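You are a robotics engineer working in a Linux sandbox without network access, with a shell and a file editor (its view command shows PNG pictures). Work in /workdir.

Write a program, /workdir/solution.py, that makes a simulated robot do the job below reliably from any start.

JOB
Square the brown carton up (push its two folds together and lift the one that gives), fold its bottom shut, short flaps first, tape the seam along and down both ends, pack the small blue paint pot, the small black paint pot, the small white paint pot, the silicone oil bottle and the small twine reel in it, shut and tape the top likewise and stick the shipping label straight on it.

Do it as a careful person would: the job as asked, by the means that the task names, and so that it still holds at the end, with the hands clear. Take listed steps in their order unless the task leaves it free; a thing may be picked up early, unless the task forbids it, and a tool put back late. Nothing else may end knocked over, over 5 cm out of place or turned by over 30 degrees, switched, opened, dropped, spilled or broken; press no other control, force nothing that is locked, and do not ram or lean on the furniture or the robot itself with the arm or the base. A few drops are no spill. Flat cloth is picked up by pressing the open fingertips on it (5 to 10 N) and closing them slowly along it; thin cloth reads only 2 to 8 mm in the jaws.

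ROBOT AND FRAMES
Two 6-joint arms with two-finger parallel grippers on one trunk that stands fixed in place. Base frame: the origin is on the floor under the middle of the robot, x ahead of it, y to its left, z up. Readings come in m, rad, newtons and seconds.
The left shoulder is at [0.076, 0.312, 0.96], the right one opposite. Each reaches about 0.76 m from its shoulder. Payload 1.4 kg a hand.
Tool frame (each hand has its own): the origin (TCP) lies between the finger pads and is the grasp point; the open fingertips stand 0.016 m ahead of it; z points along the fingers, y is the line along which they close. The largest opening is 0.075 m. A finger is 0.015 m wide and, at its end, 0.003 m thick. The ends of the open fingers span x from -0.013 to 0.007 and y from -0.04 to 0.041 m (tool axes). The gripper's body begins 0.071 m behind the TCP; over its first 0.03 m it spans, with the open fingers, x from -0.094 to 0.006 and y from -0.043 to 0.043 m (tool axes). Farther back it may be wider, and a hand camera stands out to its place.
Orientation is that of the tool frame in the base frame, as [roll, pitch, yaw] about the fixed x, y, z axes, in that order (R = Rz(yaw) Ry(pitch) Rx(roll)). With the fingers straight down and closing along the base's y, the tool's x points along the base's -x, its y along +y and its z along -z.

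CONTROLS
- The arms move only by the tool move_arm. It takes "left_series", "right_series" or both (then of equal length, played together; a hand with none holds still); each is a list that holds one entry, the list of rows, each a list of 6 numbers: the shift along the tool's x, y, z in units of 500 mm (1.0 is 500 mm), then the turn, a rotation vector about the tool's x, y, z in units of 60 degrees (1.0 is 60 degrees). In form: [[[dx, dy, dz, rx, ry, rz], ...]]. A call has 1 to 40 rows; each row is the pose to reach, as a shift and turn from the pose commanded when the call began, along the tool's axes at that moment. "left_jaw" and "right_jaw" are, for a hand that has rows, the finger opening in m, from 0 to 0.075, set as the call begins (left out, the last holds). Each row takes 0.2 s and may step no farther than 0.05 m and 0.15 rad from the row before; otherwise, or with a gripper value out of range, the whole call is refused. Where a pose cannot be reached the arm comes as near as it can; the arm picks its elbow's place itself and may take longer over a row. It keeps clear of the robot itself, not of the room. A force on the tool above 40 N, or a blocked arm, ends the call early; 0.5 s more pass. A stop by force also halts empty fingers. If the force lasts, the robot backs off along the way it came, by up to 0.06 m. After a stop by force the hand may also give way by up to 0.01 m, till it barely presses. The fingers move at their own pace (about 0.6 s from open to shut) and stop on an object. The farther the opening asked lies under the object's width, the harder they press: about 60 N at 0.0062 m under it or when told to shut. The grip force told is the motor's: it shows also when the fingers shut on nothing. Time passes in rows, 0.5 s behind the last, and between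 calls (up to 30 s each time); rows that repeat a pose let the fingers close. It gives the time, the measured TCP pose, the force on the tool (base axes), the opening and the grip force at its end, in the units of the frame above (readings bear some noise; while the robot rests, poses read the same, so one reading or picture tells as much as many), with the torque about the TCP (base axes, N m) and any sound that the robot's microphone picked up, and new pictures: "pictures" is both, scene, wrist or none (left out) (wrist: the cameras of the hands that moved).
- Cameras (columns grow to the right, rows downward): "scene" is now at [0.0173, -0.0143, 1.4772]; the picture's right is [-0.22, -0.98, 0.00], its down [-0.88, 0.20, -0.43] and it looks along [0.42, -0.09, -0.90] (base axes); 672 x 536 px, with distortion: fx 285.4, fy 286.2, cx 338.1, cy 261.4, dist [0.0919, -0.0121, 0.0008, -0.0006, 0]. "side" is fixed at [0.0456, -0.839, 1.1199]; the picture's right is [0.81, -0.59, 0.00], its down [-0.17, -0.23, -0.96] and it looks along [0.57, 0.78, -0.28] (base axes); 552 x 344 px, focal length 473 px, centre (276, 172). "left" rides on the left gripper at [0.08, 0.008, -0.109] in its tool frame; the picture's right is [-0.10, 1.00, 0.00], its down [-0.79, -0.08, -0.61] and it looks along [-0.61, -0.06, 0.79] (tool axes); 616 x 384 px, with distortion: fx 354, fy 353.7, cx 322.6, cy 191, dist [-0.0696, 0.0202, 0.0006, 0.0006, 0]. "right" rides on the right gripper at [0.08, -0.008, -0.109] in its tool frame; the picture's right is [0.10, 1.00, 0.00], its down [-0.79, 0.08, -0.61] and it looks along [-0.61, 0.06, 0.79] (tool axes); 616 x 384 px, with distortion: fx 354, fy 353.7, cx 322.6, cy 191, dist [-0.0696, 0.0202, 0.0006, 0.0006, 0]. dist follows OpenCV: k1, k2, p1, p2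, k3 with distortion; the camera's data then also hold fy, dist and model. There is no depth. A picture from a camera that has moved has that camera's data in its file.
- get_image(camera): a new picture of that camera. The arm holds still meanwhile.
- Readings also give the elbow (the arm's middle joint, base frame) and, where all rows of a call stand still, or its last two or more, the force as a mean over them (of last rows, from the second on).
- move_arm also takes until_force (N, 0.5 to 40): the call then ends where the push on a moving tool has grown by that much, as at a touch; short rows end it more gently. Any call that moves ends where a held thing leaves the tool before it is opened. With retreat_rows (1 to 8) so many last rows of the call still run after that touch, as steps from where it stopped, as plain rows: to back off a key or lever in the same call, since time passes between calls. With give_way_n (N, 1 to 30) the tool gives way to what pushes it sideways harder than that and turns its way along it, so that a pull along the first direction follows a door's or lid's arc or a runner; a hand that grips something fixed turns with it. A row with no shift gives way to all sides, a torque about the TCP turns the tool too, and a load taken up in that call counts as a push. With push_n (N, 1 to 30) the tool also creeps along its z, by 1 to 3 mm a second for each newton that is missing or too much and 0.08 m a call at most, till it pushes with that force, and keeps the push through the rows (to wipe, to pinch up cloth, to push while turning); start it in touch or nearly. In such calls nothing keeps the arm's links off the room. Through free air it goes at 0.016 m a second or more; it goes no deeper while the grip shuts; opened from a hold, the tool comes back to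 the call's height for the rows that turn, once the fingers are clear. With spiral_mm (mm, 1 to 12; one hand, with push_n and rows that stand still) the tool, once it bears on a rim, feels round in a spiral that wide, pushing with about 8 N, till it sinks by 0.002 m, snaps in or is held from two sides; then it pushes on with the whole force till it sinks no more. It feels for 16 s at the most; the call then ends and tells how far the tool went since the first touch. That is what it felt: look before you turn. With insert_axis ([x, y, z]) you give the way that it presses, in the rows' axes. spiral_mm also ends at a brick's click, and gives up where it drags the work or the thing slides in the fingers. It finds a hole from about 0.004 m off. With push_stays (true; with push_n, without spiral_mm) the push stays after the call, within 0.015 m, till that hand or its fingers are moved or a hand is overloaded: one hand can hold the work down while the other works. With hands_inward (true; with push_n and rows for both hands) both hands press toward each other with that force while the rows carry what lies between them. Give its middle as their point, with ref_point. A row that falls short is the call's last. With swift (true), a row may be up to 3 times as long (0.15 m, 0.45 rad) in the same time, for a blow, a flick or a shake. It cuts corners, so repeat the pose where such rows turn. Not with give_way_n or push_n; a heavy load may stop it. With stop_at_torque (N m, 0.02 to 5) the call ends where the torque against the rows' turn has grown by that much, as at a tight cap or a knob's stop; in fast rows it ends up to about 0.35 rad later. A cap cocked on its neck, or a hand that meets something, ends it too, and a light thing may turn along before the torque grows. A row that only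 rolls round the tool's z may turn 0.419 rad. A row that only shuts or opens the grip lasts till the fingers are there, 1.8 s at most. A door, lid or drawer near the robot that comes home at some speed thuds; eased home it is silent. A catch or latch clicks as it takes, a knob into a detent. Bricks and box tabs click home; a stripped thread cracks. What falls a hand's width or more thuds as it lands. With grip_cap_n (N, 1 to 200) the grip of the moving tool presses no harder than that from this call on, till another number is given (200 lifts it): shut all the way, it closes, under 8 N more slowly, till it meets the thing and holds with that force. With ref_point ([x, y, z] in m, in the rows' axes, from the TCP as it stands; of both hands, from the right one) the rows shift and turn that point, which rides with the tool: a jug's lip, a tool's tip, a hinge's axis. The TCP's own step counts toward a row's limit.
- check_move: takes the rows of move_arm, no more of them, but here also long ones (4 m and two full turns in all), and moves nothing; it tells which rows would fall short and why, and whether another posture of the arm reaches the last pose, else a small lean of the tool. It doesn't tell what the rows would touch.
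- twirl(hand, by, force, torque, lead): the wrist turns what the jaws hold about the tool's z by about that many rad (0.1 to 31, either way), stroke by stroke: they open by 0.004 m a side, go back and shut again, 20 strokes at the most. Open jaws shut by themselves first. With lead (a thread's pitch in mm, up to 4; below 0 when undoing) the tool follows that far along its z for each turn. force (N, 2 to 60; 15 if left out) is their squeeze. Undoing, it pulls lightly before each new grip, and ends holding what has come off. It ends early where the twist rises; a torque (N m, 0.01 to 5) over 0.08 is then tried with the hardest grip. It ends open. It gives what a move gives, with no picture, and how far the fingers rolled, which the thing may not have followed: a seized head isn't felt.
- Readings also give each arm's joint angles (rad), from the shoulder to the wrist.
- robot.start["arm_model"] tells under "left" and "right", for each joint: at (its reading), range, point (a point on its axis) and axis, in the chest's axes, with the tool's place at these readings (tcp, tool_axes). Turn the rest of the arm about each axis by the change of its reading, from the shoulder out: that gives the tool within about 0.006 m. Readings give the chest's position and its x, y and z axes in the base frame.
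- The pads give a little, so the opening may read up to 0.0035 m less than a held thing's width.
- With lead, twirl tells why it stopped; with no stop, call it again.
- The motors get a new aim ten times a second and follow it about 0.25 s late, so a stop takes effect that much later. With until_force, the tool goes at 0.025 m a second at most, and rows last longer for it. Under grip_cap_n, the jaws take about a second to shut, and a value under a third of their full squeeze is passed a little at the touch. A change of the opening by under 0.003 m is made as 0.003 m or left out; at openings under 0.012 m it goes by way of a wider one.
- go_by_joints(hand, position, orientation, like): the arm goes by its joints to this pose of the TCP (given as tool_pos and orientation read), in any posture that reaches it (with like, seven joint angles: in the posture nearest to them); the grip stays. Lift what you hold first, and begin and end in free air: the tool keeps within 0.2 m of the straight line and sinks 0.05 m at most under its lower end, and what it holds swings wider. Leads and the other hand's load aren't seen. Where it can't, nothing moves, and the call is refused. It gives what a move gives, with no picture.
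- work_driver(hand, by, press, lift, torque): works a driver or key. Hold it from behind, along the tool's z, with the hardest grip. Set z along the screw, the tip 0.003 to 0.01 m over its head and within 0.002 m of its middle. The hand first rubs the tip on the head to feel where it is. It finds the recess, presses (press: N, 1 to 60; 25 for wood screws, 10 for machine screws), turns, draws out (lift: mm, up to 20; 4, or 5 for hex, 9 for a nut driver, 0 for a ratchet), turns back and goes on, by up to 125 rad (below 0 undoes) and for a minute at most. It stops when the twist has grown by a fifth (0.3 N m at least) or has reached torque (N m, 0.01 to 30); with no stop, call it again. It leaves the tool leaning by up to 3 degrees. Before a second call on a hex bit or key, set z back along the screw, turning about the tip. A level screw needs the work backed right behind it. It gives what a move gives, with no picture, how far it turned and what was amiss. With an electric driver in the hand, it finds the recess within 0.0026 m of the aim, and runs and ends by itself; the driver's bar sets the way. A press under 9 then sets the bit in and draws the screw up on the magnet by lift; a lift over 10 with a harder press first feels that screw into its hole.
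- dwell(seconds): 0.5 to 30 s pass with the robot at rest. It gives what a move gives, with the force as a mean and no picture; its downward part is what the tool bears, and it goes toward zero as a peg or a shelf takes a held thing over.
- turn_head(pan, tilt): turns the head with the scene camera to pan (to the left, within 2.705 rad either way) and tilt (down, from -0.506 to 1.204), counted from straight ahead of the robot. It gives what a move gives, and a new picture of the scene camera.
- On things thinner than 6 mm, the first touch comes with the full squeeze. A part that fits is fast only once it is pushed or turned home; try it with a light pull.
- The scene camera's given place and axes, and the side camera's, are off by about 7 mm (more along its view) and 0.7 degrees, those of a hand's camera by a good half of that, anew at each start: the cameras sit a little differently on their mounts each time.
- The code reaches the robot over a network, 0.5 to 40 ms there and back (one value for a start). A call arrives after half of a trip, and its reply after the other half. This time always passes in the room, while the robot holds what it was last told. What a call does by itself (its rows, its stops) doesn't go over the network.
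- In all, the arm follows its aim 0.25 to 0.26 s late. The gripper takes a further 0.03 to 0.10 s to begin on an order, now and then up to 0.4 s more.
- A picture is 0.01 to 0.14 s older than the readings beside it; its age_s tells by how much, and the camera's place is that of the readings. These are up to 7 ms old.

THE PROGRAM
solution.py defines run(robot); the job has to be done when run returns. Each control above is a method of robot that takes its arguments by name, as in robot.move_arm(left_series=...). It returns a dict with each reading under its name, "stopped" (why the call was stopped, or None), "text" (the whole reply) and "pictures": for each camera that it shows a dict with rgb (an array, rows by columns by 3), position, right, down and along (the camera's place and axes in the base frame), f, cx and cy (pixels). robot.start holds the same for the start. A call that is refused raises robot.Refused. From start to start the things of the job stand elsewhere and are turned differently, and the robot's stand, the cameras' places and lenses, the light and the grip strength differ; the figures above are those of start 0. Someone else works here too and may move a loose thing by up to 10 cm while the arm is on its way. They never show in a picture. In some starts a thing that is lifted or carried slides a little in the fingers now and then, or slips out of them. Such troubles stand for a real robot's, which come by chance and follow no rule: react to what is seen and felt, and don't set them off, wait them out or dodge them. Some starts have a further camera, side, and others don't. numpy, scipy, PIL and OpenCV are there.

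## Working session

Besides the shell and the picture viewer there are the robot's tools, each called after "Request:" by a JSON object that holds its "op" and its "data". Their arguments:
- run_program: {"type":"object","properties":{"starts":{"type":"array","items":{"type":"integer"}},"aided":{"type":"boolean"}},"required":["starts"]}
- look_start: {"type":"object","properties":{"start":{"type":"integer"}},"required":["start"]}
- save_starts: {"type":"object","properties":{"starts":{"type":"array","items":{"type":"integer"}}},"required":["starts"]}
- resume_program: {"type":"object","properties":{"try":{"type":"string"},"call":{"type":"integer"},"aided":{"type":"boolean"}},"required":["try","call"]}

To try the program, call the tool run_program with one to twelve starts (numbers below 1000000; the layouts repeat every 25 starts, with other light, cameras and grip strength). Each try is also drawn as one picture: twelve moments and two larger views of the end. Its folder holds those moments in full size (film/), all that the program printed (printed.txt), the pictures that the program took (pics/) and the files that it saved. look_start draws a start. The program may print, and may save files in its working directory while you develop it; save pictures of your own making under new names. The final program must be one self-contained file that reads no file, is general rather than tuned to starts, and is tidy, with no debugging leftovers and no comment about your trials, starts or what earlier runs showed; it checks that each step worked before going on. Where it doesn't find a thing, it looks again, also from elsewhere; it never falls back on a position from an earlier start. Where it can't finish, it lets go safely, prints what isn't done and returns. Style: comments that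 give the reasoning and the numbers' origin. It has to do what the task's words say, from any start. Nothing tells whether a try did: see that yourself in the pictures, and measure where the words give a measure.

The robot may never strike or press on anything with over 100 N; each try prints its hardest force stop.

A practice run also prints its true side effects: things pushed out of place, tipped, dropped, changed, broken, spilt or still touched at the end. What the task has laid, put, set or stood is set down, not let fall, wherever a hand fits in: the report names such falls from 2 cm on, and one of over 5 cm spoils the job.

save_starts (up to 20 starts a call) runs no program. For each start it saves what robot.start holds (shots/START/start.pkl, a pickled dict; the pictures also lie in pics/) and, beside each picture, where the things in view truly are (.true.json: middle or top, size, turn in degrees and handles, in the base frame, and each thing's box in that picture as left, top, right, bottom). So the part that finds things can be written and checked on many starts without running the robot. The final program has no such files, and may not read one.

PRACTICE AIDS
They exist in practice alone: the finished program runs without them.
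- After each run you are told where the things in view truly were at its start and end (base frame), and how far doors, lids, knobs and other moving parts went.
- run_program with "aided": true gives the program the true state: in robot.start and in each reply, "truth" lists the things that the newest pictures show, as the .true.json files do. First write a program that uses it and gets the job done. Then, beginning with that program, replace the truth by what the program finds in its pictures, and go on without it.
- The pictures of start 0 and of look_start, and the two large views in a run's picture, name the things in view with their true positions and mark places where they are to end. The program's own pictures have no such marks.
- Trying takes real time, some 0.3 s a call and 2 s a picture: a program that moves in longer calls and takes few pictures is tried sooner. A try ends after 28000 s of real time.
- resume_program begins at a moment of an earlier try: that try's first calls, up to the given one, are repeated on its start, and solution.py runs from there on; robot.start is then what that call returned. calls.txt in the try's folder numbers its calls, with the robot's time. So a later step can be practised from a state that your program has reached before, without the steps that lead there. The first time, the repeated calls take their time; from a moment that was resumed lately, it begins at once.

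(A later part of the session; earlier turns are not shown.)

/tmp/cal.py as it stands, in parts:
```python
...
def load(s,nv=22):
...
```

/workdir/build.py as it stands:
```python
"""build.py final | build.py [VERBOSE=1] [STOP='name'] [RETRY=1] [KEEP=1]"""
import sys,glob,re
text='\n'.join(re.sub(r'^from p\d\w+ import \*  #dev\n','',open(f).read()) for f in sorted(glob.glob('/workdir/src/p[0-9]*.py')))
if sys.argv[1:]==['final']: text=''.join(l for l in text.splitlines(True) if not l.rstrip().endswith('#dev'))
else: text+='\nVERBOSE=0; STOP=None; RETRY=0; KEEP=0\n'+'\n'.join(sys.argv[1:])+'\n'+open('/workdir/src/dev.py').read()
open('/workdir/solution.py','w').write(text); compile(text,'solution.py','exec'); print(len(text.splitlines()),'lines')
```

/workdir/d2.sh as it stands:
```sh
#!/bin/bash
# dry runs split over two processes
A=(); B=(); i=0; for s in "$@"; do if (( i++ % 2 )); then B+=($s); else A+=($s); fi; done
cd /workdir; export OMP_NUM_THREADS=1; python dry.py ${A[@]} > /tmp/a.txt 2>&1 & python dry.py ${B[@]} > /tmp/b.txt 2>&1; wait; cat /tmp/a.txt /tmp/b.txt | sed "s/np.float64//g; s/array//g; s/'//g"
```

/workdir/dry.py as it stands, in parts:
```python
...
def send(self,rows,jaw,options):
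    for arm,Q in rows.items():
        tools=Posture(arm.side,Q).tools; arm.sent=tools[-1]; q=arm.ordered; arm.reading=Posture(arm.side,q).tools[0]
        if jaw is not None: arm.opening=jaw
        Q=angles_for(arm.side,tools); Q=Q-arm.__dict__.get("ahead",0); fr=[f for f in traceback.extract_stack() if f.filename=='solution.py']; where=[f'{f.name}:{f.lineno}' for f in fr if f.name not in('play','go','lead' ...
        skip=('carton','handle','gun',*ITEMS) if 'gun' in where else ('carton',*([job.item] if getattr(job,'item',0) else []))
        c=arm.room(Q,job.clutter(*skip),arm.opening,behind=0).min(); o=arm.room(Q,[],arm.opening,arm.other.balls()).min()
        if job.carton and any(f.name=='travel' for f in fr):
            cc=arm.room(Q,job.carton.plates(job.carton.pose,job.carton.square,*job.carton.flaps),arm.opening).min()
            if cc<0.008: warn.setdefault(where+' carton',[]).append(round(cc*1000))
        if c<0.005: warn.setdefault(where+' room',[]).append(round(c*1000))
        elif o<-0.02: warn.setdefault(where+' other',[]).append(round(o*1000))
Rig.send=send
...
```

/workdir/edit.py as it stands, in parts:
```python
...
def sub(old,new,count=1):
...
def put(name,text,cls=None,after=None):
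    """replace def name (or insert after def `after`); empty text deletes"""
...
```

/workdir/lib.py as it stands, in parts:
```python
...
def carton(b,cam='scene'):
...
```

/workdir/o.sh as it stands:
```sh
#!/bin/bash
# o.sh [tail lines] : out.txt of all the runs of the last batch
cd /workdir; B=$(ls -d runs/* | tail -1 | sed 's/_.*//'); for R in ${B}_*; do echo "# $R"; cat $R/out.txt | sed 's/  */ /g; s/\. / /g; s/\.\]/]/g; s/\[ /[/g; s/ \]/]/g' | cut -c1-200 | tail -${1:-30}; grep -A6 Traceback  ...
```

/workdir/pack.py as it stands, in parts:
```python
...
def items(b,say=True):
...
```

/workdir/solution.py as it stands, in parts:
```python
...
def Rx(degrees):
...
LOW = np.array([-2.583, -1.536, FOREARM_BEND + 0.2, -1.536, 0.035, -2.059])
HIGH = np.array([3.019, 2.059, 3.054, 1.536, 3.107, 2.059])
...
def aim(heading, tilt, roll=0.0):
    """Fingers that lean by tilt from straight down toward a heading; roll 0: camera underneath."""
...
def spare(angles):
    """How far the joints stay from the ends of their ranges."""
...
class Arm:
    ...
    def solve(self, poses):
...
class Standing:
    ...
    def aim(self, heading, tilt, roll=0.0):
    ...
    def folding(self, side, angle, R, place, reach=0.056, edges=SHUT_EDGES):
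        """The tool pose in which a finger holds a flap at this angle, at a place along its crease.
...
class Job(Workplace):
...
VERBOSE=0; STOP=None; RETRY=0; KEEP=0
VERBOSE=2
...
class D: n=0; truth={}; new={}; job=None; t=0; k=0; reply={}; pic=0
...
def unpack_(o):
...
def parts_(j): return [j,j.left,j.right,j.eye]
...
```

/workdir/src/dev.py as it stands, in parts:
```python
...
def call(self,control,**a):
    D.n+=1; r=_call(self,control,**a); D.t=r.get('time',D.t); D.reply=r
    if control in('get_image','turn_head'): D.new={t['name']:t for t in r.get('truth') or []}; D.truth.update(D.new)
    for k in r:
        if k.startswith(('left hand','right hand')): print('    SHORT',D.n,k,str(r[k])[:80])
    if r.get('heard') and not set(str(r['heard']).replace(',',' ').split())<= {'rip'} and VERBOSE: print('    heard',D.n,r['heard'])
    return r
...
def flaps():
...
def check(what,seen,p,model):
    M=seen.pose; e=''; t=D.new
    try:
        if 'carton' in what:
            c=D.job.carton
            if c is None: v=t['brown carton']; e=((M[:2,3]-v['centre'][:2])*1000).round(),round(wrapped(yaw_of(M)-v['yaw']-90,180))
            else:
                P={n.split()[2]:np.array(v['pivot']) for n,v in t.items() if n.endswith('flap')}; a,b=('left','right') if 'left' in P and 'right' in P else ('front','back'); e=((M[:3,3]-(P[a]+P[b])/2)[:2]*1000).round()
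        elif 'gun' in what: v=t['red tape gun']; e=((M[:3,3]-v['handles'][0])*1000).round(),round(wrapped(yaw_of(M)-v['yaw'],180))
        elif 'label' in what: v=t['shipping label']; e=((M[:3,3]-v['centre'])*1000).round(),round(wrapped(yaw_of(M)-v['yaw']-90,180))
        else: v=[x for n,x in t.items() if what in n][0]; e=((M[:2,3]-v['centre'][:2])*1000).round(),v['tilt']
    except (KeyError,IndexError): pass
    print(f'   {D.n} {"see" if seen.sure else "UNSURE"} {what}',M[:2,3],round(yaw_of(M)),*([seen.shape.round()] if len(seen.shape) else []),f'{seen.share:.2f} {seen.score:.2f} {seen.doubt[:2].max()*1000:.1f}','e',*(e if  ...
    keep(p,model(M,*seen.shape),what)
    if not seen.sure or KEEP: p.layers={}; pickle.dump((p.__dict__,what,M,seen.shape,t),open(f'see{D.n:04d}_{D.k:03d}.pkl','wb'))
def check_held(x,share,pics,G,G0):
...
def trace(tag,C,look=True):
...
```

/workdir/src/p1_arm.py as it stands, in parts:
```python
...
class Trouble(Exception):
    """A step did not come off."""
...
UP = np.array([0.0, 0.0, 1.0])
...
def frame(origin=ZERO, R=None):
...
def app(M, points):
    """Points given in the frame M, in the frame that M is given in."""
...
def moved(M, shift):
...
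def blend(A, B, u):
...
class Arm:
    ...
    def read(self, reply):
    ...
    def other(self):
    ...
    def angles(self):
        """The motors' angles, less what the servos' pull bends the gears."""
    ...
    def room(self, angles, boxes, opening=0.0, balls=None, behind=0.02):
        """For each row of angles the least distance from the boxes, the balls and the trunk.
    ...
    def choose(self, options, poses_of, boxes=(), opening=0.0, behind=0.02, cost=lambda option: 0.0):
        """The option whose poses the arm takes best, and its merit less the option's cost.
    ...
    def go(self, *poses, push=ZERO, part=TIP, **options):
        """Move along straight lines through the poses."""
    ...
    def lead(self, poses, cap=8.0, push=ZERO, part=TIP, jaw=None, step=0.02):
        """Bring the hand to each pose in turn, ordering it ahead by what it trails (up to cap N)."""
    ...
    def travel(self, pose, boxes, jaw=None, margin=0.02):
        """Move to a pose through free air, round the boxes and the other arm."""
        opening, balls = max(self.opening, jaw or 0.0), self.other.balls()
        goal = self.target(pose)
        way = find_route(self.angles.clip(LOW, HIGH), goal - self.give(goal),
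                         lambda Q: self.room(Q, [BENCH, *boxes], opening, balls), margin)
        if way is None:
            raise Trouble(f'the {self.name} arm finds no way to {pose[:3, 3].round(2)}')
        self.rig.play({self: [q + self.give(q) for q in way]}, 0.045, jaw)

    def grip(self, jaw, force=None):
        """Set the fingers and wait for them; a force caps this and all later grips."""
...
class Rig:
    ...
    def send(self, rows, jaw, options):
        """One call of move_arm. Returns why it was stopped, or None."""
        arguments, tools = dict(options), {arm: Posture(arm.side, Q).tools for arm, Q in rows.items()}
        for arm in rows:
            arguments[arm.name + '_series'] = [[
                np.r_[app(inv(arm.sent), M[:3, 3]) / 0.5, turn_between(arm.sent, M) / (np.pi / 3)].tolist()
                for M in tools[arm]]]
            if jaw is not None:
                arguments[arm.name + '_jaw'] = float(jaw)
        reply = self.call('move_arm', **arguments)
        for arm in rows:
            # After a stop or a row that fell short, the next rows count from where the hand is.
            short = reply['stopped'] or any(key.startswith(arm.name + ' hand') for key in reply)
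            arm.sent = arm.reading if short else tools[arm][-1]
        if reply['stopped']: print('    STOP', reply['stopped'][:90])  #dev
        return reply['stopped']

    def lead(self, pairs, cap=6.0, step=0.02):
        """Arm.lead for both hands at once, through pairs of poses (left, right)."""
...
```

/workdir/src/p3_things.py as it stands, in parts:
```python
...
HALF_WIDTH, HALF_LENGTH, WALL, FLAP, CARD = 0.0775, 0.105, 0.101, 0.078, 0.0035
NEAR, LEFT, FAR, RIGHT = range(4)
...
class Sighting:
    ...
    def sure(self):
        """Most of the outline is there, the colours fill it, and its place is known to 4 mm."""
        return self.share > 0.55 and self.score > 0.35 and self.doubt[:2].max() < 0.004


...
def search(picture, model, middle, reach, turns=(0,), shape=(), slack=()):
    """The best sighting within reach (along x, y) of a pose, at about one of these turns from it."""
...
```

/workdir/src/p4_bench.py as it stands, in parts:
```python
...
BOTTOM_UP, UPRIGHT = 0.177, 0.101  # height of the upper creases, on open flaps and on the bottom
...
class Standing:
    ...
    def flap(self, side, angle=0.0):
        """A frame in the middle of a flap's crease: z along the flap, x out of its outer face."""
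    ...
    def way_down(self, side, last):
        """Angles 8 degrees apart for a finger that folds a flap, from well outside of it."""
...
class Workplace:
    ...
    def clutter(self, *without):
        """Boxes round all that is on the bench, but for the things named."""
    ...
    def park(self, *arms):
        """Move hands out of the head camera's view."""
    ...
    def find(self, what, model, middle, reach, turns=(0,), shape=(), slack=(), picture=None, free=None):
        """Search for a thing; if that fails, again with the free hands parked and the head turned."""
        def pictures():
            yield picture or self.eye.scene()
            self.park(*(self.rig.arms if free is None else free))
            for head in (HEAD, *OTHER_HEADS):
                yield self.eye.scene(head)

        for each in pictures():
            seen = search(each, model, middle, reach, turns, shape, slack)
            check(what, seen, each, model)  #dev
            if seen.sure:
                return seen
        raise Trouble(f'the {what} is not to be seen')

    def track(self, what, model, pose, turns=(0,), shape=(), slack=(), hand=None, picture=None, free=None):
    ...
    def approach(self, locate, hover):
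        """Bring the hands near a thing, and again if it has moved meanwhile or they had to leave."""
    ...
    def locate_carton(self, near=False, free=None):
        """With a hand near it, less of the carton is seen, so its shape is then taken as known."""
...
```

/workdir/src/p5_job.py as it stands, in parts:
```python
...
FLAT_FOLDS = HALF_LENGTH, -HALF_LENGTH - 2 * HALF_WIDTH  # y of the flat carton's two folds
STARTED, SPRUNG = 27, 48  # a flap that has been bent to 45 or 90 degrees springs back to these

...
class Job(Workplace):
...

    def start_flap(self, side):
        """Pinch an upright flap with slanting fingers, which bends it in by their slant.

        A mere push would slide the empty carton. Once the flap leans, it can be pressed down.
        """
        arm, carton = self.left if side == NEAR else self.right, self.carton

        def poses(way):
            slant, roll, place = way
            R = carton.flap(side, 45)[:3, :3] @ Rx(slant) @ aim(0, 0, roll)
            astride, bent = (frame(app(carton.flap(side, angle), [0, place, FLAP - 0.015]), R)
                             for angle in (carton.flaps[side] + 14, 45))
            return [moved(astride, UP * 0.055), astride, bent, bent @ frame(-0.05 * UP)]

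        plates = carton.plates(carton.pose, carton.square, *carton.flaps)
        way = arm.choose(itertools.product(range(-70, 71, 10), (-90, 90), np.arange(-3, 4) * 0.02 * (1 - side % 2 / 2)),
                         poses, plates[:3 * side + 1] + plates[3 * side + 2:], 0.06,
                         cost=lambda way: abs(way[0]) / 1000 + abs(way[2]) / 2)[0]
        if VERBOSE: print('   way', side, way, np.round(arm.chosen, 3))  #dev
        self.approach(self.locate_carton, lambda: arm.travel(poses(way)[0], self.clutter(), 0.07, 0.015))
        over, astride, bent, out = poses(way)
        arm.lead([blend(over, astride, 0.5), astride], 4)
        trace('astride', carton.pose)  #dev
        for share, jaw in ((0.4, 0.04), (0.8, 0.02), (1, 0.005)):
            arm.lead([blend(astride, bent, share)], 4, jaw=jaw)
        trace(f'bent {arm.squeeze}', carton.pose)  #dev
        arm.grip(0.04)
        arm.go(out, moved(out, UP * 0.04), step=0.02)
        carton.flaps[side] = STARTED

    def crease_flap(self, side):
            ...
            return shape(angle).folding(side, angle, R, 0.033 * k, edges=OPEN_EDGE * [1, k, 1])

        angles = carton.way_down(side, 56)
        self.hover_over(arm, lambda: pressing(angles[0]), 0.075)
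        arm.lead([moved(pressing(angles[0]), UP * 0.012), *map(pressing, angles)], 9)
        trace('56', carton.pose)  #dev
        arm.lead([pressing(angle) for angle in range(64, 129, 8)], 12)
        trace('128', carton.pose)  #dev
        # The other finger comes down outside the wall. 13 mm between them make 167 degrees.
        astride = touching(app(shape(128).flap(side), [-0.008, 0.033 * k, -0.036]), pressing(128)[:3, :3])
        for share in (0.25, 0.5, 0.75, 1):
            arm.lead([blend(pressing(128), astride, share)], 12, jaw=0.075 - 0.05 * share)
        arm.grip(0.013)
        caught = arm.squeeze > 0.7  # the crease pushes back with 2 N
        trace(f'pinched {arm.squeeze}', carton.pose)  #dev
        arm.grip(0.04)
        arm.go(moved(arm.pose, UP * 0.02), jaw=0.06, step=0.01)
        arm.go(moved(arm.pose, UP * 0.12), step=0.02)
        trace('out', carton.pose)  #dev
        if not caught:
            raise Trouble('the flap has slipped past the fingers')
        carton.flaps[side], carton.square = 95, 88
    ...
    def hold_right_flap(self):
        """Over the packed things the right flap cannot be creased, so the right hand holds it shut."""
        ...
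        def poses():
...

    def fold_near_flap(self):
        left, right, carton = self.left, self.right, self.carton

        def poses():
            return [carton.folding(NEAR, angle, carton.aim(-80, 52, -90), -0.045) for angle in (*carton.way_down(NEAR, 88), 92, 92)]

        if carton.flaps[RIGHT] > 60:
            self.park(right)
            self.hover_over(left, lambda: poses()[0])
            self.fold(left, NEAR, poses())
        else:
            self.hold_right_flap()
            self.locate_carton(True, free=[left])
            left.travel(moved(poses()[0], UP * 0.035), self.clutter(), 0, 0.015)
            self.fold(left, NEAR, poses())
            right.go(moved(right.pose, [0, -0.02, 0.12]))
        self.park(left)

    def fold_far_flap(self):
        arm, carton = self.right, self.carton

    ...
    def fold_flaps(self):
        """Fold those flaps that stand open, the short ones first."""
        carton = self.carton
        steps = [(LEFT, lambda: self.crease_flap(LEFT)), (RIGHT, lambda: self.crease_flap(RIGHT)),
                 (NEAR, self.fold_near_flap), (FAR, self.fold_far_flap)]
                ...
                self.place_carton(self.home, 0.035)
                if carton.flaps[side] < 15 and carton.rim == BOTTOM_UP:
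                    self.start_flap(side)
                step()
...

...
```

```bash
cd /workdir && ./o.sh 170 | grep -v "see carton.* e $\|see carton.* e [a-z]"
```

```text
# runs/080_start0
resumed /workdir/runs/076_start0/ck04.pkl
== 136 t237 (0s) fold the bottom flaps
 ck 136
 way 1 (0, 90, np.float64(0.0)) [0.527 0.015]
 140 see carton [0.473 -0.194] 2 [72 0 0 -9 -2] 1.00 0.71 0.9 e [-5 14] bb=-7 lw=70
 143 astride r [2 100 228] o70 F[1 0 0] bb=-7 lw=70 c[0.402 -0.184 0.869] t90
 STOP stopped in row 2 (right hand): the held thing left the tool; the commanded pose is now the
 STOP stopped in row 1 (right hand): the held thing left the tool; the commanded pose is now the
 149 bent 3.3 r [-5 69 214] o4 F[-0 2 4] bb=-7 fb=-5 lb=41 ft=2 lw=81 c[0.388 -0.192 0.869] t90
 152 UNSURE carton [0.468 -0.194] 2 [71 0 27 -6 -2] 0.04 0.36 10.0 e [14 49] bb=-7 fb=-2 lb=20 ft=2 lw=80
 152 see carton [0.448 -0.235] -7 [77 1 27 -11 -0] 0.78 0.65 1.7 e [-6 8] bb=-7 fb=-2 lb=20 ft=2 lw=80
 154 see carton [0.448 -0.235] -7 [78 1 27 -11 -0] 0.99 0.69 1.3 e [-6 8] bb=-7 fb=-2 lb=20 ft=2 lw=80
 162 56 r [-32 100 241] o74 F[-0 1 6] bb=-7 fb=-5 lb=47 ft=1 lw=82 c[0.376 -0.231 0.869] t90
 172 128 r [-30 101 145] o75 F[0 -2 3] bb=-7 fb=-1 lb=132 bt=2 lw=88 c[0.375 -0.238 0.869] t90
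 178 pinched 3.1 r [-36 101 139] o14 F[-0 1 1] bb=-7 fb=-1 lb=166 lw=85 c[0.371 -0.233 0.869] t90
 182 out r [-46 92 265] o60 F[-2 -1 -2] bb=-7 fb=-1 lb=122 lw=87 c[0.369 -0.224 0.869] t90
 ck 184
 way 3 (30, -90, np.float64(0.01)) [0.38 0.022]
 188 see carton [0.444 -0.226] -7 [88 1 95 -13 -3] 1.00 0.76 0.7 e [-3 13] bb=-7 fb=-1 lb=122 lw=87
 191 astride r [20 -103 227] o70 F[-1 -1 0] bb=-7 fb=-1 lb=122 lw=87 c[0.369 -0.224 0.869] t90
 STOP stopped in row 2 (right hand): the held thing left the tool; the commanded pose is now the
 STOP stopped in row 2 (right hand): the held thing left the tool; the commanded pose is now the
 197 bent 4.3 r [23 -66 212] o6 F[-1 -2 4] bb=-7 fb=-1 lb=90 rb=51 lw=88 c[0.371 -0.227 0.869] t90
 200 UNSURE carton [0.433 -0.226] -4 [88 1 95 -13 27] 0.12 0.33 10.0 e [-5 -26] bb=-7 fb=-1 lb=90 rb=23 lw=88
 200 see carton [0.432 -0.188] -10 [88 -0 95 -13 27] 1.00 0.66 0.9 e [-6 12] bb=-7 fb=-1 lb=90 rb=23 lw=88
 202 see carton [0.432 -0.187] -10 [88 -0 95 -13 27] 0.96 0.86 0.7 e [-6 13] bb=-7 fb=-1 lb=90 rb=23 lw=88
 210 56 r [-33 -94 236] o75 F[-3 -2 3] bb=-7 fb=-1 lb=90 rb=49 c[0.363 -0.177 0.869] t90
 220 128 r [-30 -95 145] o75 F[1 2 4] bb=-7 fb=-1 lb=90 rb=132 c[0.364 -0.175 0.869] t90
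 STOP stopped in row 2 (right hand): the held thing left the tool; the commanded pose is now the
 227 pinched 3.1 r [-39 -111 139] o12 F[-1 -1 -0] bb=-7 fb=-1 lb=90 rb=170 c[0.357 -0.191 0.87] t90
 231 out r [-41 -112 273] o60 F[-1 -0 -1] bb=-7 fb=-1 lb=90 rb=94 lw=88 c[0.343 -0.216 0.869] t90
 233 UNSURE carton [0.419 -0.187] -2 [87 -0 95 -13 95] 0.24 0.67 3.5 e fb=-1 rb=94
 ck 233
 238 see carton [0.418 -0.212] -2 [88 -1 95 -13 95] 0.99 0.94 0.7 e [-4 11] bb=-7 fb=-1 lb=90 rb=94 lw=88
 242 wrung l [18 116 151] o0 F[-1 7 -1] r [15 -113 159] o0 F[-2 -5 -0] bb=-7 fb=-1 lb=90 rb=94 lw=88 c[0.388 -0.234 0.872] t90
 way 0 (70, -90, np.float64(-0.04)) [0.399 0.012]
 249 see carton [0.464 -0.221] 4 [89 -1 95 -9 95] 0.99 0.73 0.8 e [-4 13] bb=-7 fb=-1 lb=90 rb=94 lw=88
 252 astride l [-65 26 237] o70 F[0 0 1] bb=-7 fb=-1 lb=90 rb=94 lw=88 c[0.388 -0.234 0.869] t90
 STOP stopped in row 2 (left hand): the held thing left the tool; the commanded pose is now the 
 STOP stopped in row 2 (left hand): the held thing left the tool; the commanded pose is now the 
 258 bent 1.2 l [-27 22 231] o4 F[0 -1 6] bb=-7 fb=40 lb=89 rb=94 ft=3 lw=88 c[0.394 -0.236 0.869] t90
 261 UNSURE carton [0.464 -0.224] 3 [88 27 95 -9 95] 0.01 0.48 10.0 e [-33 -14] bb=-7 fb=19 lb=89 rb=94 lw=88
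 261 see carton [0.492 -0.196] -1 [89 22 95 -9 95] 0.98 0.76 0.8 e [-5 14] bb=-7 fb=19 lb=89 rb=94 lw=88
 263 UNSURE carton [0.49 -0.199] -1 [89 22 95 -9 95] 0.09 0.26 7.2 e [109 -23] bb=-7 fb=38 lb=89 rb=94 lw=91
 263 UNSURE carton [0.356 -0.16] -58 [89 22 95 -9 95] 0.51 0.65 1.5 e [-25 16] bb=-7 fb=38 lb=89 rb=94 lw=91
 heard 264 thud, thud, thud, thud
 265 UNSURE carton [0.639 -0.159] -48 [89 22 95 -9 95] 0.10 0.06 3.2 e [367 -613] bb=-7 rb=93 rt=1 lw=88
 267 UNSURE carton [0.635 -0.154] -45 [89 22 95 -9 95] 0.09 0.06 4.1 e [398 -642] bb=-7 fb=-82 lb=88 rb=93 lw=88
 269 UNSURE carton [0.63 -0.195] -77 [89 21 95 -9 95] 0.08 0.07 6.3 e [356 -651] bb=-7 rb=93 rt=1
FAILED 269 the carton is not to be seen ['fold_flaps:1669', 'fold_near_flap:1637', 'hover_over:1536', 'approach:1166', 'locate_carton:1183', 'track:1158', 'find:1148']
```

```bash
cd /workdir && cat > /tmp/e.py <<'EOF'
from edit import *
sub('''            astride, bent = (frame(app(carton.flap(side, angle), [0, place, FLAP - 0.015]), R)
                             for angle in (carton.flaps[side] + 14, 45))
            return [moved(astride, UP * 0.055), astride, bent, bent @ frame(-0.05 * UP)]
''','''            astride, bent, loose = (frame(app(carton.flap(side, angle), [0, place, FLAP - 0.015]), R)
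                                    for angle in (carton.flaps[side] + 14, 45, STARTED))
            return [moved(astride, UP * 0.055), astride, bent, loose, moved(loose, 0.06 * carton.flap(side, 40)[:3, 2])]
''')
sub("over, astride, bent, out = poses(way)","over, astride, bent, loose, out = poses(way)")
sub('''        arm.grip(0.04)
        arm.go(out, moved(out, UP * 0.04), step=0.02)
''','''        arm.grip(0.035)
        arm.go(loose, jaw=0.07, step=0.01)
        arm.go(out, moved(out, UP * 0.04), step=0.02)
        trace('left', carton.pose)  #dev
''')
sub("STARTED, SPRUNG = 27, 48","STARTED, SPRUNG = 22, 48")
sub("arm.grip(0.013)\n","arm.grip(0.011)\n")
sub("13 mm between them make 167 degrees","11 mm between them make 170 degrees")
sub("if carton.flaps[side] < 15 and","if carton.flaps[side] < 12 and")
sub('''        opening, balls = max(self.opening, jaw or 0.0), self.other.balls()
''','''        if not self.load.weight and self.squeeze > 5 and self.opening > 0.001:
            self.grip(0.06)  # they have caught something by mistake
        for _ in range(4):
            if self.room(self.angles[None], boxes, self.opening)[0] < 0:
                self.go(moved(self.pose, UP * 0.03))
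        opening, balls = max(self.opening, jaw or 0.0), self.other.balls()
''')
s=open('src/p1_arm.py').read(); s=s.replace("        if reply['stopped']: print(","        if reply['stopped'] and 'left the tool' not in reply['stopped']: print("); open('src/p1_arm.py','w').write(s)
EOF
python /tmp/e.py; python build.py VERBOSE=2 "STOP='turn the carton round for the rest of the bottom seam'"
```

```text
1946 lines
```

Request:
{"op": "resume_program", "data": {"try": "076_start0", "call": 136, "aided": true}}

```text
start 0: the program ran to its end; ended at 385 s after 141 calls; force stops 0; side effects: none; picture: runs/081_start0/film.png
truly, at the start (base frame, m): brown carton middle [0.503, -0.131, 0.742], turned -96.0 degrees; small blue paint pot middle [0.487, 0.254, 0.776], turned -89.0 degrees; brown carton inside top [0.459, -0.126, 0.821], turned -96.0 degrees; small black paint pot middle [0.499, 0.177, 0.776], turned -81.0 degrees; small white paint pot middle [0.512, 0.1, 0.776], turned -73.0 degrees; silicone oil bottle middle [0.413, 0.209, 0.783], turned -81.0 degrees; small twine reel middle [0.428, 0.12, 0.772], turned 99.0 degrees; shipping label middle [0.621, 0.033, 0.815], turned -87.0 degrees; brown carton left bottom flap middle [0.42, -0.095, 0.748], turned to 0.0 degrees (shut 90.0, open 0.0); brown carton front bottom flap middle [0.414, -0.122, 0.742], turned to 0.0 degrees (shut 90.0, open 0.0); brown carton back bottom flap middle [0.397, -0.276, 0.751], turned to 0.0 degrees (shut 90.0, open 0.0); brown carton left wall middle [0.506, -0.104, 0.748], turned to 2.0 degrees (shut 90.0, open 0.0); brown carton right bottom flap middle [0.398, -0.303, 0.744], turned to -0.0 degrees (shut 90.0, open 0.0); brown carton back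 wall middle [0.487, -0.285, 0.751], turned to 178.0 degrees (shut 90.0, open 0.0); brown carton right wall middle [0.484, -0.313, 0.744], turned to 2.0 degrees (shut 90.0, open 0.0); brown carton left top flap middle [0.592, -0.113, 0.748], turned to 0.0 degrees (shut 90.0, open 0.0)
truly, at the end (base frame, m): brown carton middle [0.459, -0.005, 0.946], turned -23.0 degrees; small blue paint pot middle [0.484, 0.268, 0.776], turned -88.0 degrees; small black paint pot middle [0.498, 0.189, 0.776], turned -81.0 degrees; silicone oil bottle middle [0.411, 0.223, 0.783], turned -80.0 degrees; small twine reel middle [0.425, 0.133, 0.772], turned 98.0 degrees; red tape gun middle [0.365, -0.741, 0.769], turned -1.0 degrees
truly, parts that move: brown carton left bottom flap turns from 90 (shut) to 0 (open) degrees: 0 at the start, 0 to 170.1 on the way, 101.6 at the end; brown carton front bottom flap turns from 90 (shut) to 0 (open) degrees: 0 at the start, -9.1 to 67.3 on the way, 46.1 at the end; brown carton back bottom flap turns from 90 (shut) to 0 (open) degrees: 0 at the start, -10.3 to 0 on the way, -10.3 at the end; brown carton left wall turns from 90 (shut) to 0 (open) degrees: 2 at the start, 2 to 90.2 on the way, 87.5 at the end; brown carton right bottom flap turns from 90 (shut) to 0 (open) degrees: -0 at the start, -0 to 169.9 on the way, 94.6 at the end; brown carton back wall turns from 90 (shut) to 0 (open) degrees: 178 at the start, 89.8 to 178 on the way, 92.5 at the end; brown carton right wall turns from 90 (shut) to 0 (open) degrees: 2 at the start, 2 to 90.2 on the way, 87.5 at the end; brown carton left top flap turns from 90 (shut) to 0 (open) degrees: 0 at the start, 0 to 0.1 on the way, 0.1 at the end
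```

```bash
cd /workdir && ./o.sh 170 | grep -v "see carton.* e $\|see carton.* e [a-z]\|astride\| 56 r\| 128 r"
```

```text
# runs/081_start0
resumed /workdir/runs/080_start0/ck0136.pkl
== 136 t237 (0s) fold the bottom flaps
 ck 136
 way 1 (0, 90, np.float64(0.01)) [0.529 0.016]
 140 see carton [0.473 -0.194] 2 [72 0 0 -9 -2] 1.00 0.69 1.0 e [-5 14] bb=-7 lw=70
 150 bent 2.2 r [-15 68 210] o6 F[0 1 6] bb=-7 fb=-4 lb=42 ft=2 lw=82 c[0.386 -0.197 0.869] t90
 154 left r [-24 58 303] o70 F[-2 0 -2] bb=-7 fb=-1 lb=21 ft=2 lw=82 c[0.384 -0.201 0.869] t90
 155 UNSURE carton [0.47 -0.206] 3 [73 0 22 -8 -2] 0.53 0.51 4.5 e [9 14] bb=-7 fb=-1 lb=21 ft=2 lw=82
 155 see carton [0.431 -0.198] 2 [76 1 22 -9 -0] 0.68 0.68 3.1 e [-30 22] bb=-7 fb=-1 lb=21 ft=2 lw=82
 157 UNSURE carton [0.433 -0.199] 1 [76 1 22 -9 -0] 0.66 0.59 5.6 e [-29 21] bb=-7 fb=-1 lb=21 ft=2 lw=82
 157 see carton [0.454 -0.217] -8 [76 1 22 -9 -0] 0.99 0.63 1.5 e [-8 3] bb=-7 fb=-1 lb=21 ft=2 lw=82
 159 see carton [0.454 -0.218] -8 [76 1 22 -9 -0] 0.99 0.73 1.5 e [-8 2] bb=-7 fb=-1 lb=21 ft=2 lw=82
 185 pinched 3.2 r [-38 100 137] o11 F[-0 -0 -1] bb=-7 fb=-1 lb=170 lw=84 c[0.375 -0.217 0.869] t90
 189 out r [-40 98 257] o60 F[-1 0 -1] bb=-7 fb=-1 lb=126 lw=87 c[0.374 -0.21 0.869] t90
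 ck 191
 way 3 (30, -90, np.float64(0.0)) [0.285 0.025]
 195 see carton [0.448 -0.211] -6 [88 1 95 -14 -3] 1.00 0.74 0.7 e [-5 12] bb=-7 fb=-1 lb=126 lw=87
 202 bent 2.1 r [13 -71 216] o5 F[-2 -3 4] bb=-7 fb=-1 lb=104 rb=48 lw=87 c[0.374 -0.217 0.869] t90
 206 left r [10 -53 312] o70 F[-1 -1 -2] bb=-7 fb=-1 lb=99 rb=21 lw=88 c[0.374 -0.214 0.869] t90
 207 see carton [0.448 -0.214] -6 [89 1 95 -13 22] 1.00 0.69 0.8 e [-4 13] bb=-7 fb=-1 lb=99 rb=21 lw=88
 209 see carton [0.448 -0.215] -5 [89 1 95 -13 21] 0.98 0.92 0.7 e [-4 12] bb=-7 fb=-1 lb=99 rb=21 lw=88
 235 pinched 3.9 r [-35 -103 140] o11 F[1 -1 4] bb=-7 fb=-1 lb=94 rb=170 c[0.37 -0.217 0.869] t90
 239 out r [-41 -98 272] o60 F[-1 1 0] bb=-7 fb=-1 lb=94 rb=95 lw=88 c[0.362 -0.234 0.869] t90
 ck 241
 way 0 (70, -90, np.float64(-0.04)) [0.294 0.014]
 245 see carton [0.438 -0.227] 0 [89 -1 95 -12 95] 1.00 0.74 0.7 e [-4 12] bb=-7 fb=-1 lb=94 rb=95 lw=88
 255 bent 4.3 l [-30 25 232] o5 F[-2 -0 6] bb=-7 fb=38 lb=93 rb=95 ft=1 lw=88 c[0.366 -0.233 0.869] t90
 SHORT 256 left hand out of reach, approached as far as the arm can row 1 (row 1: the arm can't take that pose from this posture; short by 0.0 m and
 259 left l [-20 36 263] o70 F[-1 0 0] bb=-7 fb=18 lb=96 rb=95 lw=88 c[0.377 -0.23 0.869] t90
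 260 see carton [0.452 -0.231] -6 [89 19 95 -12 95] 1.00 0.79 0.8 e [-3 12] bb=-7 fb=18 lb=96 rb=95 ft=1 lw=88
 266 UNSURE carton [0.457 -0.232] -13 [89 19 95 -12 95] 0.12 0.37 9.8 e [26 -37] bb=-7 fb=67 lb=95 rb=95 lw=88
 266 UNSURE carton [0.386 -0.157] -38 [89 19 95 -12 95] 0.34 0.48 1.7 e [-44 39] bb=-7 fb=67 lb=95 rb=95 lw=88
 273 UNSURE carton [0.477 -0.094] 83 [89 19 95 -12 95] 0.08 0.41 2.8 e 
 275 UNSURE carton [0.47 -0.089] 68 [89 19 95 -12 95] 0.06 0.49 4.9 e 
 277 UNSURE carton [0.479 -0.094] 84 [89 19 95 -12 95] 0.07 0.40 2.5 e 
FAILED 277 the carton is not to be seen ['fold_flaps:1676', 'fold_near_flap:1644', 'hover_over:1541', 'approach:1171', 'locate_carton:1188', 'track:1163', 'find:1153']
```

```bash
cd /workdir && cat > t0.py <<'EOF'
import sys,pickle,numpy as np,glob
S={'__name__':'sol'}; exec(compile(open('/workdir/solution.py').read(),'solution.py','exec'),S); globals().update({k:v for k,v in S.items() if k[0]!='_'}); unpack_=S['unpack_']
class Fake:
    class Refused(Exception): pass
    start=pickle.load(open('/workdir/shots/0/start.pkl','rb'))
def load(f):
    j=Job(Fake); c=pickle.load(open(glob.glob('/workdir/runs/'+f)[0],'rb'))
    for o,s in zip(parts_(j),c['state']): o.__dict__.update(unpack_(s))
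    D.job=j; return j
EOF
cat > /tmp/t.py <<'EOF'
from t0 import *
j=load('081*/ck0241.pkl'); c=j.carton; arm=j.left
R = c.flap(0, 45)[:3, :3] @ Rx(70) @ aim(0, 0, -90)
print(R)
for a in (14,45,22):
    M=frame(app(c.flap(0,a),[0,-0.04,0.063]),R); print(arm.solve(M), spare(arm.solve(M)))
M=moved(M,0.06*c.flap(0,40)[:3,2]); print(arm.solve(M)); print(arm.solve(moved(M,UP*0.04)))
M=c.folding(0,8,c.aim(-80,52,-90),-0.045); print(arm.solve(moved(M,UP*0.035)))
print(LOW,HIGH)
EOF
python /tmp/t.py; sed -n '255,272p' runs/081_start0/calls.txt | tr '\n' ';'; grep SHORT runs/081_start0/out.txt; ls runs/081_start0/pics | grep -c .; python mont.py v/m.png 4 1 $(ls runs/081_start0/o02[4-7]*.jpg | tail -8)
```

```text
[[-0.661  0.707 -0.251]
 [ 0.348 -0.007 -0.937]
 [-0.664 -0.707 -0.242]]
[[ 0.753  0.798  1.25  -0.056  0.495  0.301]] [0.46]
[[0.717 0.92  1.086 0.017 0.463 0.265]] [0.428]
[[ 0.742  0.829  1.203 -0.031  0.485  0.291]] [0.45]
[[0.697 0.987 0.719 0.338 0.446 0.242]]
[[0.697 1.102 0.333 0.608 0.446 0.242]]
[[0.862 0.492 1.353 0.387 1.106 1.13 ]]
[-2.583 -1.536  0.44  -1.536  0.035 -2.059] [3.019 2.059 3.054 1.536 3.107 2.059]
255 354.0 s get_image;256 355.4 s move_arm;257 356.5 s move_arm;258 358.9 s move_arm;259 358.9 s get_image;260 358.9 s get_image;261 360.0 s move_arm;262 360.9 s move_arm;263 361.9 s move_arm;264 362.8 s move_arm;265 365.1 s move_arm;266 365.1 s get_image;267 368.6 s move_arm;268 369.4 s move_arm;269 370.1 s move_arm;270 370.8 s move_arm;271 371.5 s move_arm;272 378.6 s move_arm;    SHORT 256 left hand out of reach, approached as far as the arm can row 1 (row 1: the arm can't take that pose from this posture; short by 0.0 m and
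82
```

View /workdir/v/m.png

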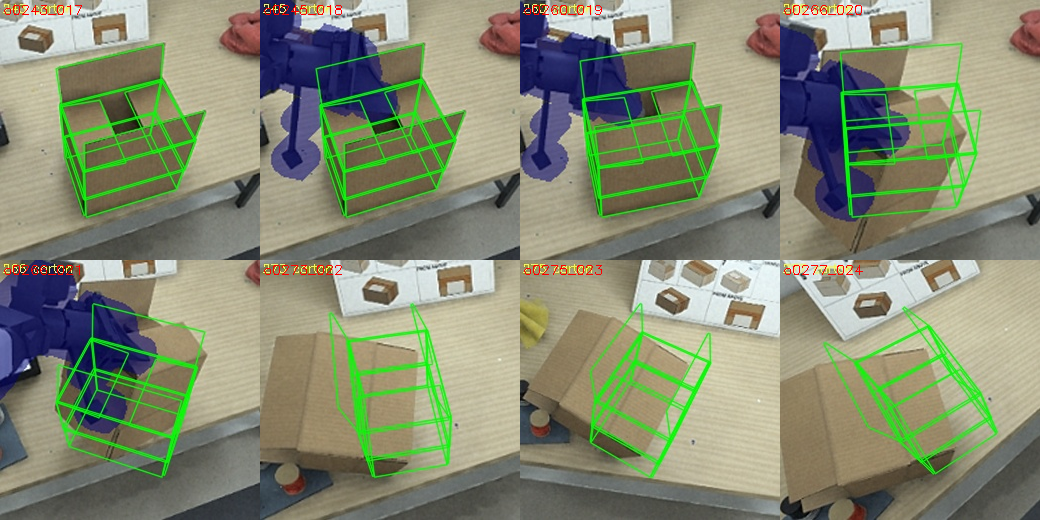

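```bash
cd /workdir && cat > /tmp/e.py <<'EOF'
from edit import *
put('start_flap','''
    def start_flap(self, side, meanwhile=None):
        """Pinch an upright flap with slanting fingers, which bends it in by their slant.

        A mere push would slide the empty carton. Once the flap leans, it can be pressed down.
        """
        arm, carton = self.right, self.carton

        def poses(way):
            slant, roll, place = way
            R = carton.flap(side, 45)[:3, :3] @ Rx(slant) @ aim(0, 0, roll)
            astride, bent, loose = (frame(app(carton.flap(side, angle), [0, place, FLAP - 0.015]), R)
                                    for angle in (carton.flaps[side] + 14, 45, STARTED))
            out = moved(loose, 0.06 * carton.flap(side, 40)[:3, 2])
            return [moved(astride, UP * 0.055), astride, bent, loose, out, moved(out, UP * 0.04)]

        # The far flap is taken from the right, which leaves the near flap to the left hand.
        ways = (itertools.product((30, 40), [90], (-0.06, -0.07)) if side == FAR else
                itertools.product(range(-40, 41, 10), (-90, 90), np.arange(-3, 4) * 0.01))
        plates = carton.plates(carton.pose, carton.square, *carton.flaps)
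        way = arm.choose(ways, poses, plates[:3 * side + 1] + plates[3 * side + 2:], 0.06,
                         cost=lambda way: abs(way[0]) / 1000 + abs(way[2]) / 2)[0]
        if VERBOSE: print('   way', side, way, np.round(arm.chosen, 3))  #dev
        self.approach(self.locate_carton, lambda: arm.travel(poses(way)[0], self.clutter(), 0.07, 0.015))
        over, astride, bent, loose, *away = poses(way)
        arm.lead([blend(over, astride, 0.5), astride], 4)
        for share, jaw in ((0.4, 0.04), (0.8, 0.02), (1, 0.004)):
            arm.lead([blend(astride, bent, share)], 4, jaw=jaw)
        trace(f'bent {arm.squeeze}', carton.pose)  #dev
        # A short flap pulls the carton square as it goes in between the long ones.
        carton.flaps[side], carton.square = 45, (carton.square + 90) / 2
        if meanwhile:
            meanwhile()
        arm.grip(0.035)
        arm.go(loose, jaw=0.07, step=0.01)
        arm.go(*away, step=0.02)
        trace('left', carton.pose)  #dev
        carton.flaps[side] = STARTED
''',cls='Job')
put('fold_near_flap','''
    def fold_near_flap(self):
        """The left hand folds it, while the right one holds the right flap shut or the carton still."""
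        left, right, carton = self.left, self.right, self.carton

        def fold():
            self.locate_carton(True, free=[left])
            poses = [carton.folding(NEAR, angle, carton.aim(-80, 52, -90), -0.045)
                     for angle in (*carton.way_down(NEAR, 88), 92, 92)]
            left.travel(moved(poses[0], UP * 0.035), self.clutter(), 0, 0.015)
            self.fold(left, NEAR, poses)
            self.park(left)

        if carton.flaps[RIGHT] < 60:
            self.hold_right_flap()
            fold()
            right.go(moved(right.pose, [0, -0.02, 0.12]))
        else:
            self.start_flap(FAR, fold)
''',cls='Job')
sub("if carton.flaps[side] < 12 and carton.rim == BOTTOM_UP:","if carton.flaps[side] < 12 and carton.rim == BOTTOM_UP and side != NEAR:")
sub('''        for each in pictures():
            seen = search(each, model, middle, reach, turns, shape, slack)
            check(what, seen, each, model)  #dev
            if seen.sure:
                return seen
        raise Trouble(f'the {what} is not to be seen')
''','''        sightings = []
        for each in pictures():
            seen = search(each, model, middle, reach, turns, shape, slack)
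            check(what, seen, each, model)  #dev
            if seen.clear:
                return seen
            sightings += [seen] * seen.sure
        if not sightings:
            raise Trouble(f'the {what} is not to be seen')
        return max(sightings, key=lambda seen: seen.share)
''')
sub('''        if seen.sure:
            return seen
        # Someone''','''        if seen.clear:
            return seen
        # Someone''')
sub('''        return self.share > 0.55 and self.score > 0.35 and self.doubt[:2].max() < 0.004
''','''        return bool(self.share > 0.55 and self.score > 0.35 and self.doubt[:2].max() < 0.004)

    @property
    def clear(self):
        """So much of the outline is there that a second look would not do better."""
        return self.sure and self.share > 0.75
''')
s=open('src/dev.py').read(); s=s.replace('{"see" if seen.sure else "UNSURE"}','{"see" if seen.clear else "SURE" if seen.sure else "UNSURE"}').replace("str(r[k])[:80]","str(r[k])[:200]").replace("if not seen.sure or KEEP","if not seen.clear or KEEP"); open('src/dev.py','w').write(s)
EOF
python /tmp/e.py; python build.py VERBOSE=2 "STOP='turn the carton round for the rest of the bottom seam'"; sed -i 's/elif o<-0.02/elif o<-0.0/' dry.py;  ./d2.sh 0 19 | cut -c1-600 | grep -v "heard\|flip\|tilt"; grep -h "see [^c]" runs/07[0-6]*/out.txt | awk '{print $3,$4,$5}' >/dev/null; grep -h " see " runs/07[1-6]*/out.txt | grep -v carton | sed 's/.*see //; s/\[.*\] -\?[0-9]* \(0\.[0-9]*\|1.00\) .*/\1/' | sort | awk '{k=$1" "$2; v[k]=v[k]" "$NF} END{for(k in v) print k,v[k]}' | cut -c1-150
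```

```text
1962 lines
# 0   rest [ 0.28 -0.75] 0 flat [ 0.46 -0.18] 0 ((-75, 42, -90), ([1.039, 0.023])) ((62, 45, 90), ([0.439, 0.046])) home [ 0.46  -0.225]
   way 1 (-10, 90, (0.01)) [0.364 0.018]
   way 3 (30, -90, (-0.01)) [0.453 0.023]
   way 2 (30, 90, -0.06) [0.765 0.016]
    {hover:1778 lean: -29, wring:1784 lean: -25, wring:1793 lean: -19}
# 19   rest [ 0.22 -0.77] 0 flat [ 0.49  -0.285] 0 ((-45, 42, 90), ([0.586, 0.018])) ((44, 38, 90), ([0.153, 0.015])) home [ 0.46  -0.293]
   way 1 (-10, 90, (0.01)) [0.16  0.018]
   way 3 (20, -90, (-0.02)) [0.345 0.018]
   way 2 (30, 90, -0.06) [0.581 0.016]
    {push_folds:1484 room: 1, <lambda>:1550 lean: -16, hold_flaps:1710 lean: -14, hold_flaps:1712 lean: -12, hover:1778 lean: -28, hover:1779 other: -13, wring:1784 lean: -24, wring:1784 other: -14, wring:1793 lean: -18, hover:1779 carton: 7, wring:1784 room: 5, hover:1840 room: 0, turn_over:1843 room: 0, turn_over:1848 room: -17}
label 0.76  0.76
label 0.67  0.67
white paint  0.92 1.00
oil bottle  0.88 0.94
blue paint  1.00 1.00
tape gun  0.56 0.71 0.99 0.99 0.99 0.99 1.00
twine reel  0.71 1.00
black paint  0.92 1.00
```

```bash
cd /workdir && cat > /tmp/e.py <<'EOF'
from edit import *
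sub('''        """So much of the outline is there that a second look would not do better."""
        return self.sure and self.share > 0.75''','''        """No second look is needed. A model with free measures can be bent to fit a wrong place."""
        return self.sure and (self.share > 0.75 or not len(self.shape))''')
EOF
python /tmp/e.py; python build.py VERBOSE=2 "STOP='turn the carton round for the rest of the bottom seam'"
```

```text
1962 lines
```

Request:
{"op": "resume_program", "data": {"try": "081_start0", "call": 241, "aided": true}}

```text
start 0: the program ran to its end; ended at 599 s after 177 calls; force stops 0; side effects: pk carton front bottom is still touched; pk gun is still touched; pk gun does not stay where it was left; picture: runs/082_start0/film.png
truly, at the start (base frame, m): brown carton middle [0.503, -0.131, 0.742], turned -96.0 degrees; small blue paint pot middle [0.487, 0.254, 0.776], turned -89.0 degrees; brown carton inside top [0.459, -0.126, 0.821], turned -96.0 degrees; small black paint pot middle [0.499, 0.177, 0.776], turned -81.0 degrees; small white paint pot middle [0.512, 0.1, 0.776], turned -73.0 degrees; silicone oil bottle middle [0.413, 0.209, 0.783], turned -81.0 degrees; small twine reel middle [0.428, 0.12, 0.772], turned 99.0 degrees; shipping label middle [0.621, 0.033, 0.815], turned -87.0 degrees; brown carton left bottom flap middle [0.42, -0.095, 0.748], turned to 0.0 degrees (shut 90.0, open 0.0); brown carton front bottom flap middle [0.414, -0.122, 0.742], turned to 0.0 degrees (shut 90.0, open 0.0); brown carton back bottom flap middle [0.397, -0.276, 0.751], turned to 0.0 degrees (shut 90.0, open 0.0); brown carton left wall middle [0.506, -0.104, 0.748], turned to 2.0 degrees (shut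 90.0, open 0.0); brown carton right bottom flap middle [0.398, -0.303, 0.744], turned to -0.0 degrees (shut 90.0, open 0.0); brown carton back wall middle [0.487, -0.285, 0.751], turned to 178.0 degrees (shut 90.0, open 0.0); brown carton right wall middle [0.484, -0.313, 0.744], turned to 2.0 degrees (shut 90.0, open 0.0); brown carton left top flap middle [0.592, -0.113, 0.748], turned to 0.0 degrees (shut 90.0, open 0.0)
truly, at the end (base frame, m): brown carton middle [0.389, -0.222, 0.869], turned -86.0 degrees; small blue paint pot middle [0.487, 0.254, 0.776], turned -89.0 degrees; brown carton inside top [0.468, -0.216, 0.914], turned -86.0 degrees; small black paint pot middle [0.499, 0.177, 0.776], turned -81.0 degrees; small white paint pot middle [0.512, 0.1, 0.776], turned -73.0 degrees; silicone oil bottle middle [0.413, 0.209, 0.783], turned -81.0 degrees; small twine reel middle [0.428, 0.12, 0.772], turned 99.0 degrees; shipping label middle [0.621, 0.033, 0.815], turned -87.0 degrees; brown carton left bottom flap middle [0.461, -0.152, 0.913], turned to 93.3 degrees (shut 90.0, open 0.0); brown carton left wall middle [0.46, -0.113, 0.869], turned to 87.5 degrees (shut 90.0, open 0.0); brown carton front bottom flap middle [0.428, -0.219, 0.919], turned to 90.4 degrees (shut 90.0, open 0.0); brown carton right bottom flap middle [0.475, -0.287, 0.912], turned to 94.8 degrees (shut 90.0, open 0.0); red tape gun middle [0.45, -0.371, 0.908], turned -102.0 degrees; brown carton back bottom flap middle [0.531, -0.218, 0.956], turned to 24.2 degrees (shut 90.0, open 0.0); brown carton right wall middle [0.476, -0.326, 0.869], turned to 87.5 degrees (shut 90.0, open 0.0); brown carton back wall middle [0.547, -0.217, 0.869], turned to 92.5 degrees (shut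 90.0, open 0.0)
truly, parts that move: brown carton left bottom flap turns from 90 (shut) to 0 (open) degrees: 0 at the start, 0 to 170.1 on the way, 93.3 at the end; brown carton front bottom flap turns from 90 (shut) to 0 (open) degrees: 0 at the start, -9.1 to 90.4 on the way, 90.4 at the end; brown carton back bottom flap turns from 90 (shut) to 0 (open) degrees: 0 at the start, -7.1 to 50 on the way, 24.2 at the end; brown carton left wall turns from 90 (shut) to 0 (open) degrees: 2 at the start, 2 to 89.5 on the way, 87.5 at the end; brown carton right bottom flap turns from 90 (shut) to 0 (open) degrees: -0 at the start, -0 to 169.9 on the way, 94.8 at the end; brown carton back wall turns from 90 (shut) to 0 (open) degrees: 178 at the start, 90.5 to 178 on the way, 92.5 at the end; brown carton right wall turns from 90 (shut) to 0 (open) degrees: 2 at the start, 2 to 89.5 on the way, 87.5 at the end; brown carton left top flap turns from 90 (shut) to 0 (open) degrees: 0 at the start, 0 to 0.3 on the way, 0.3 at the end
```

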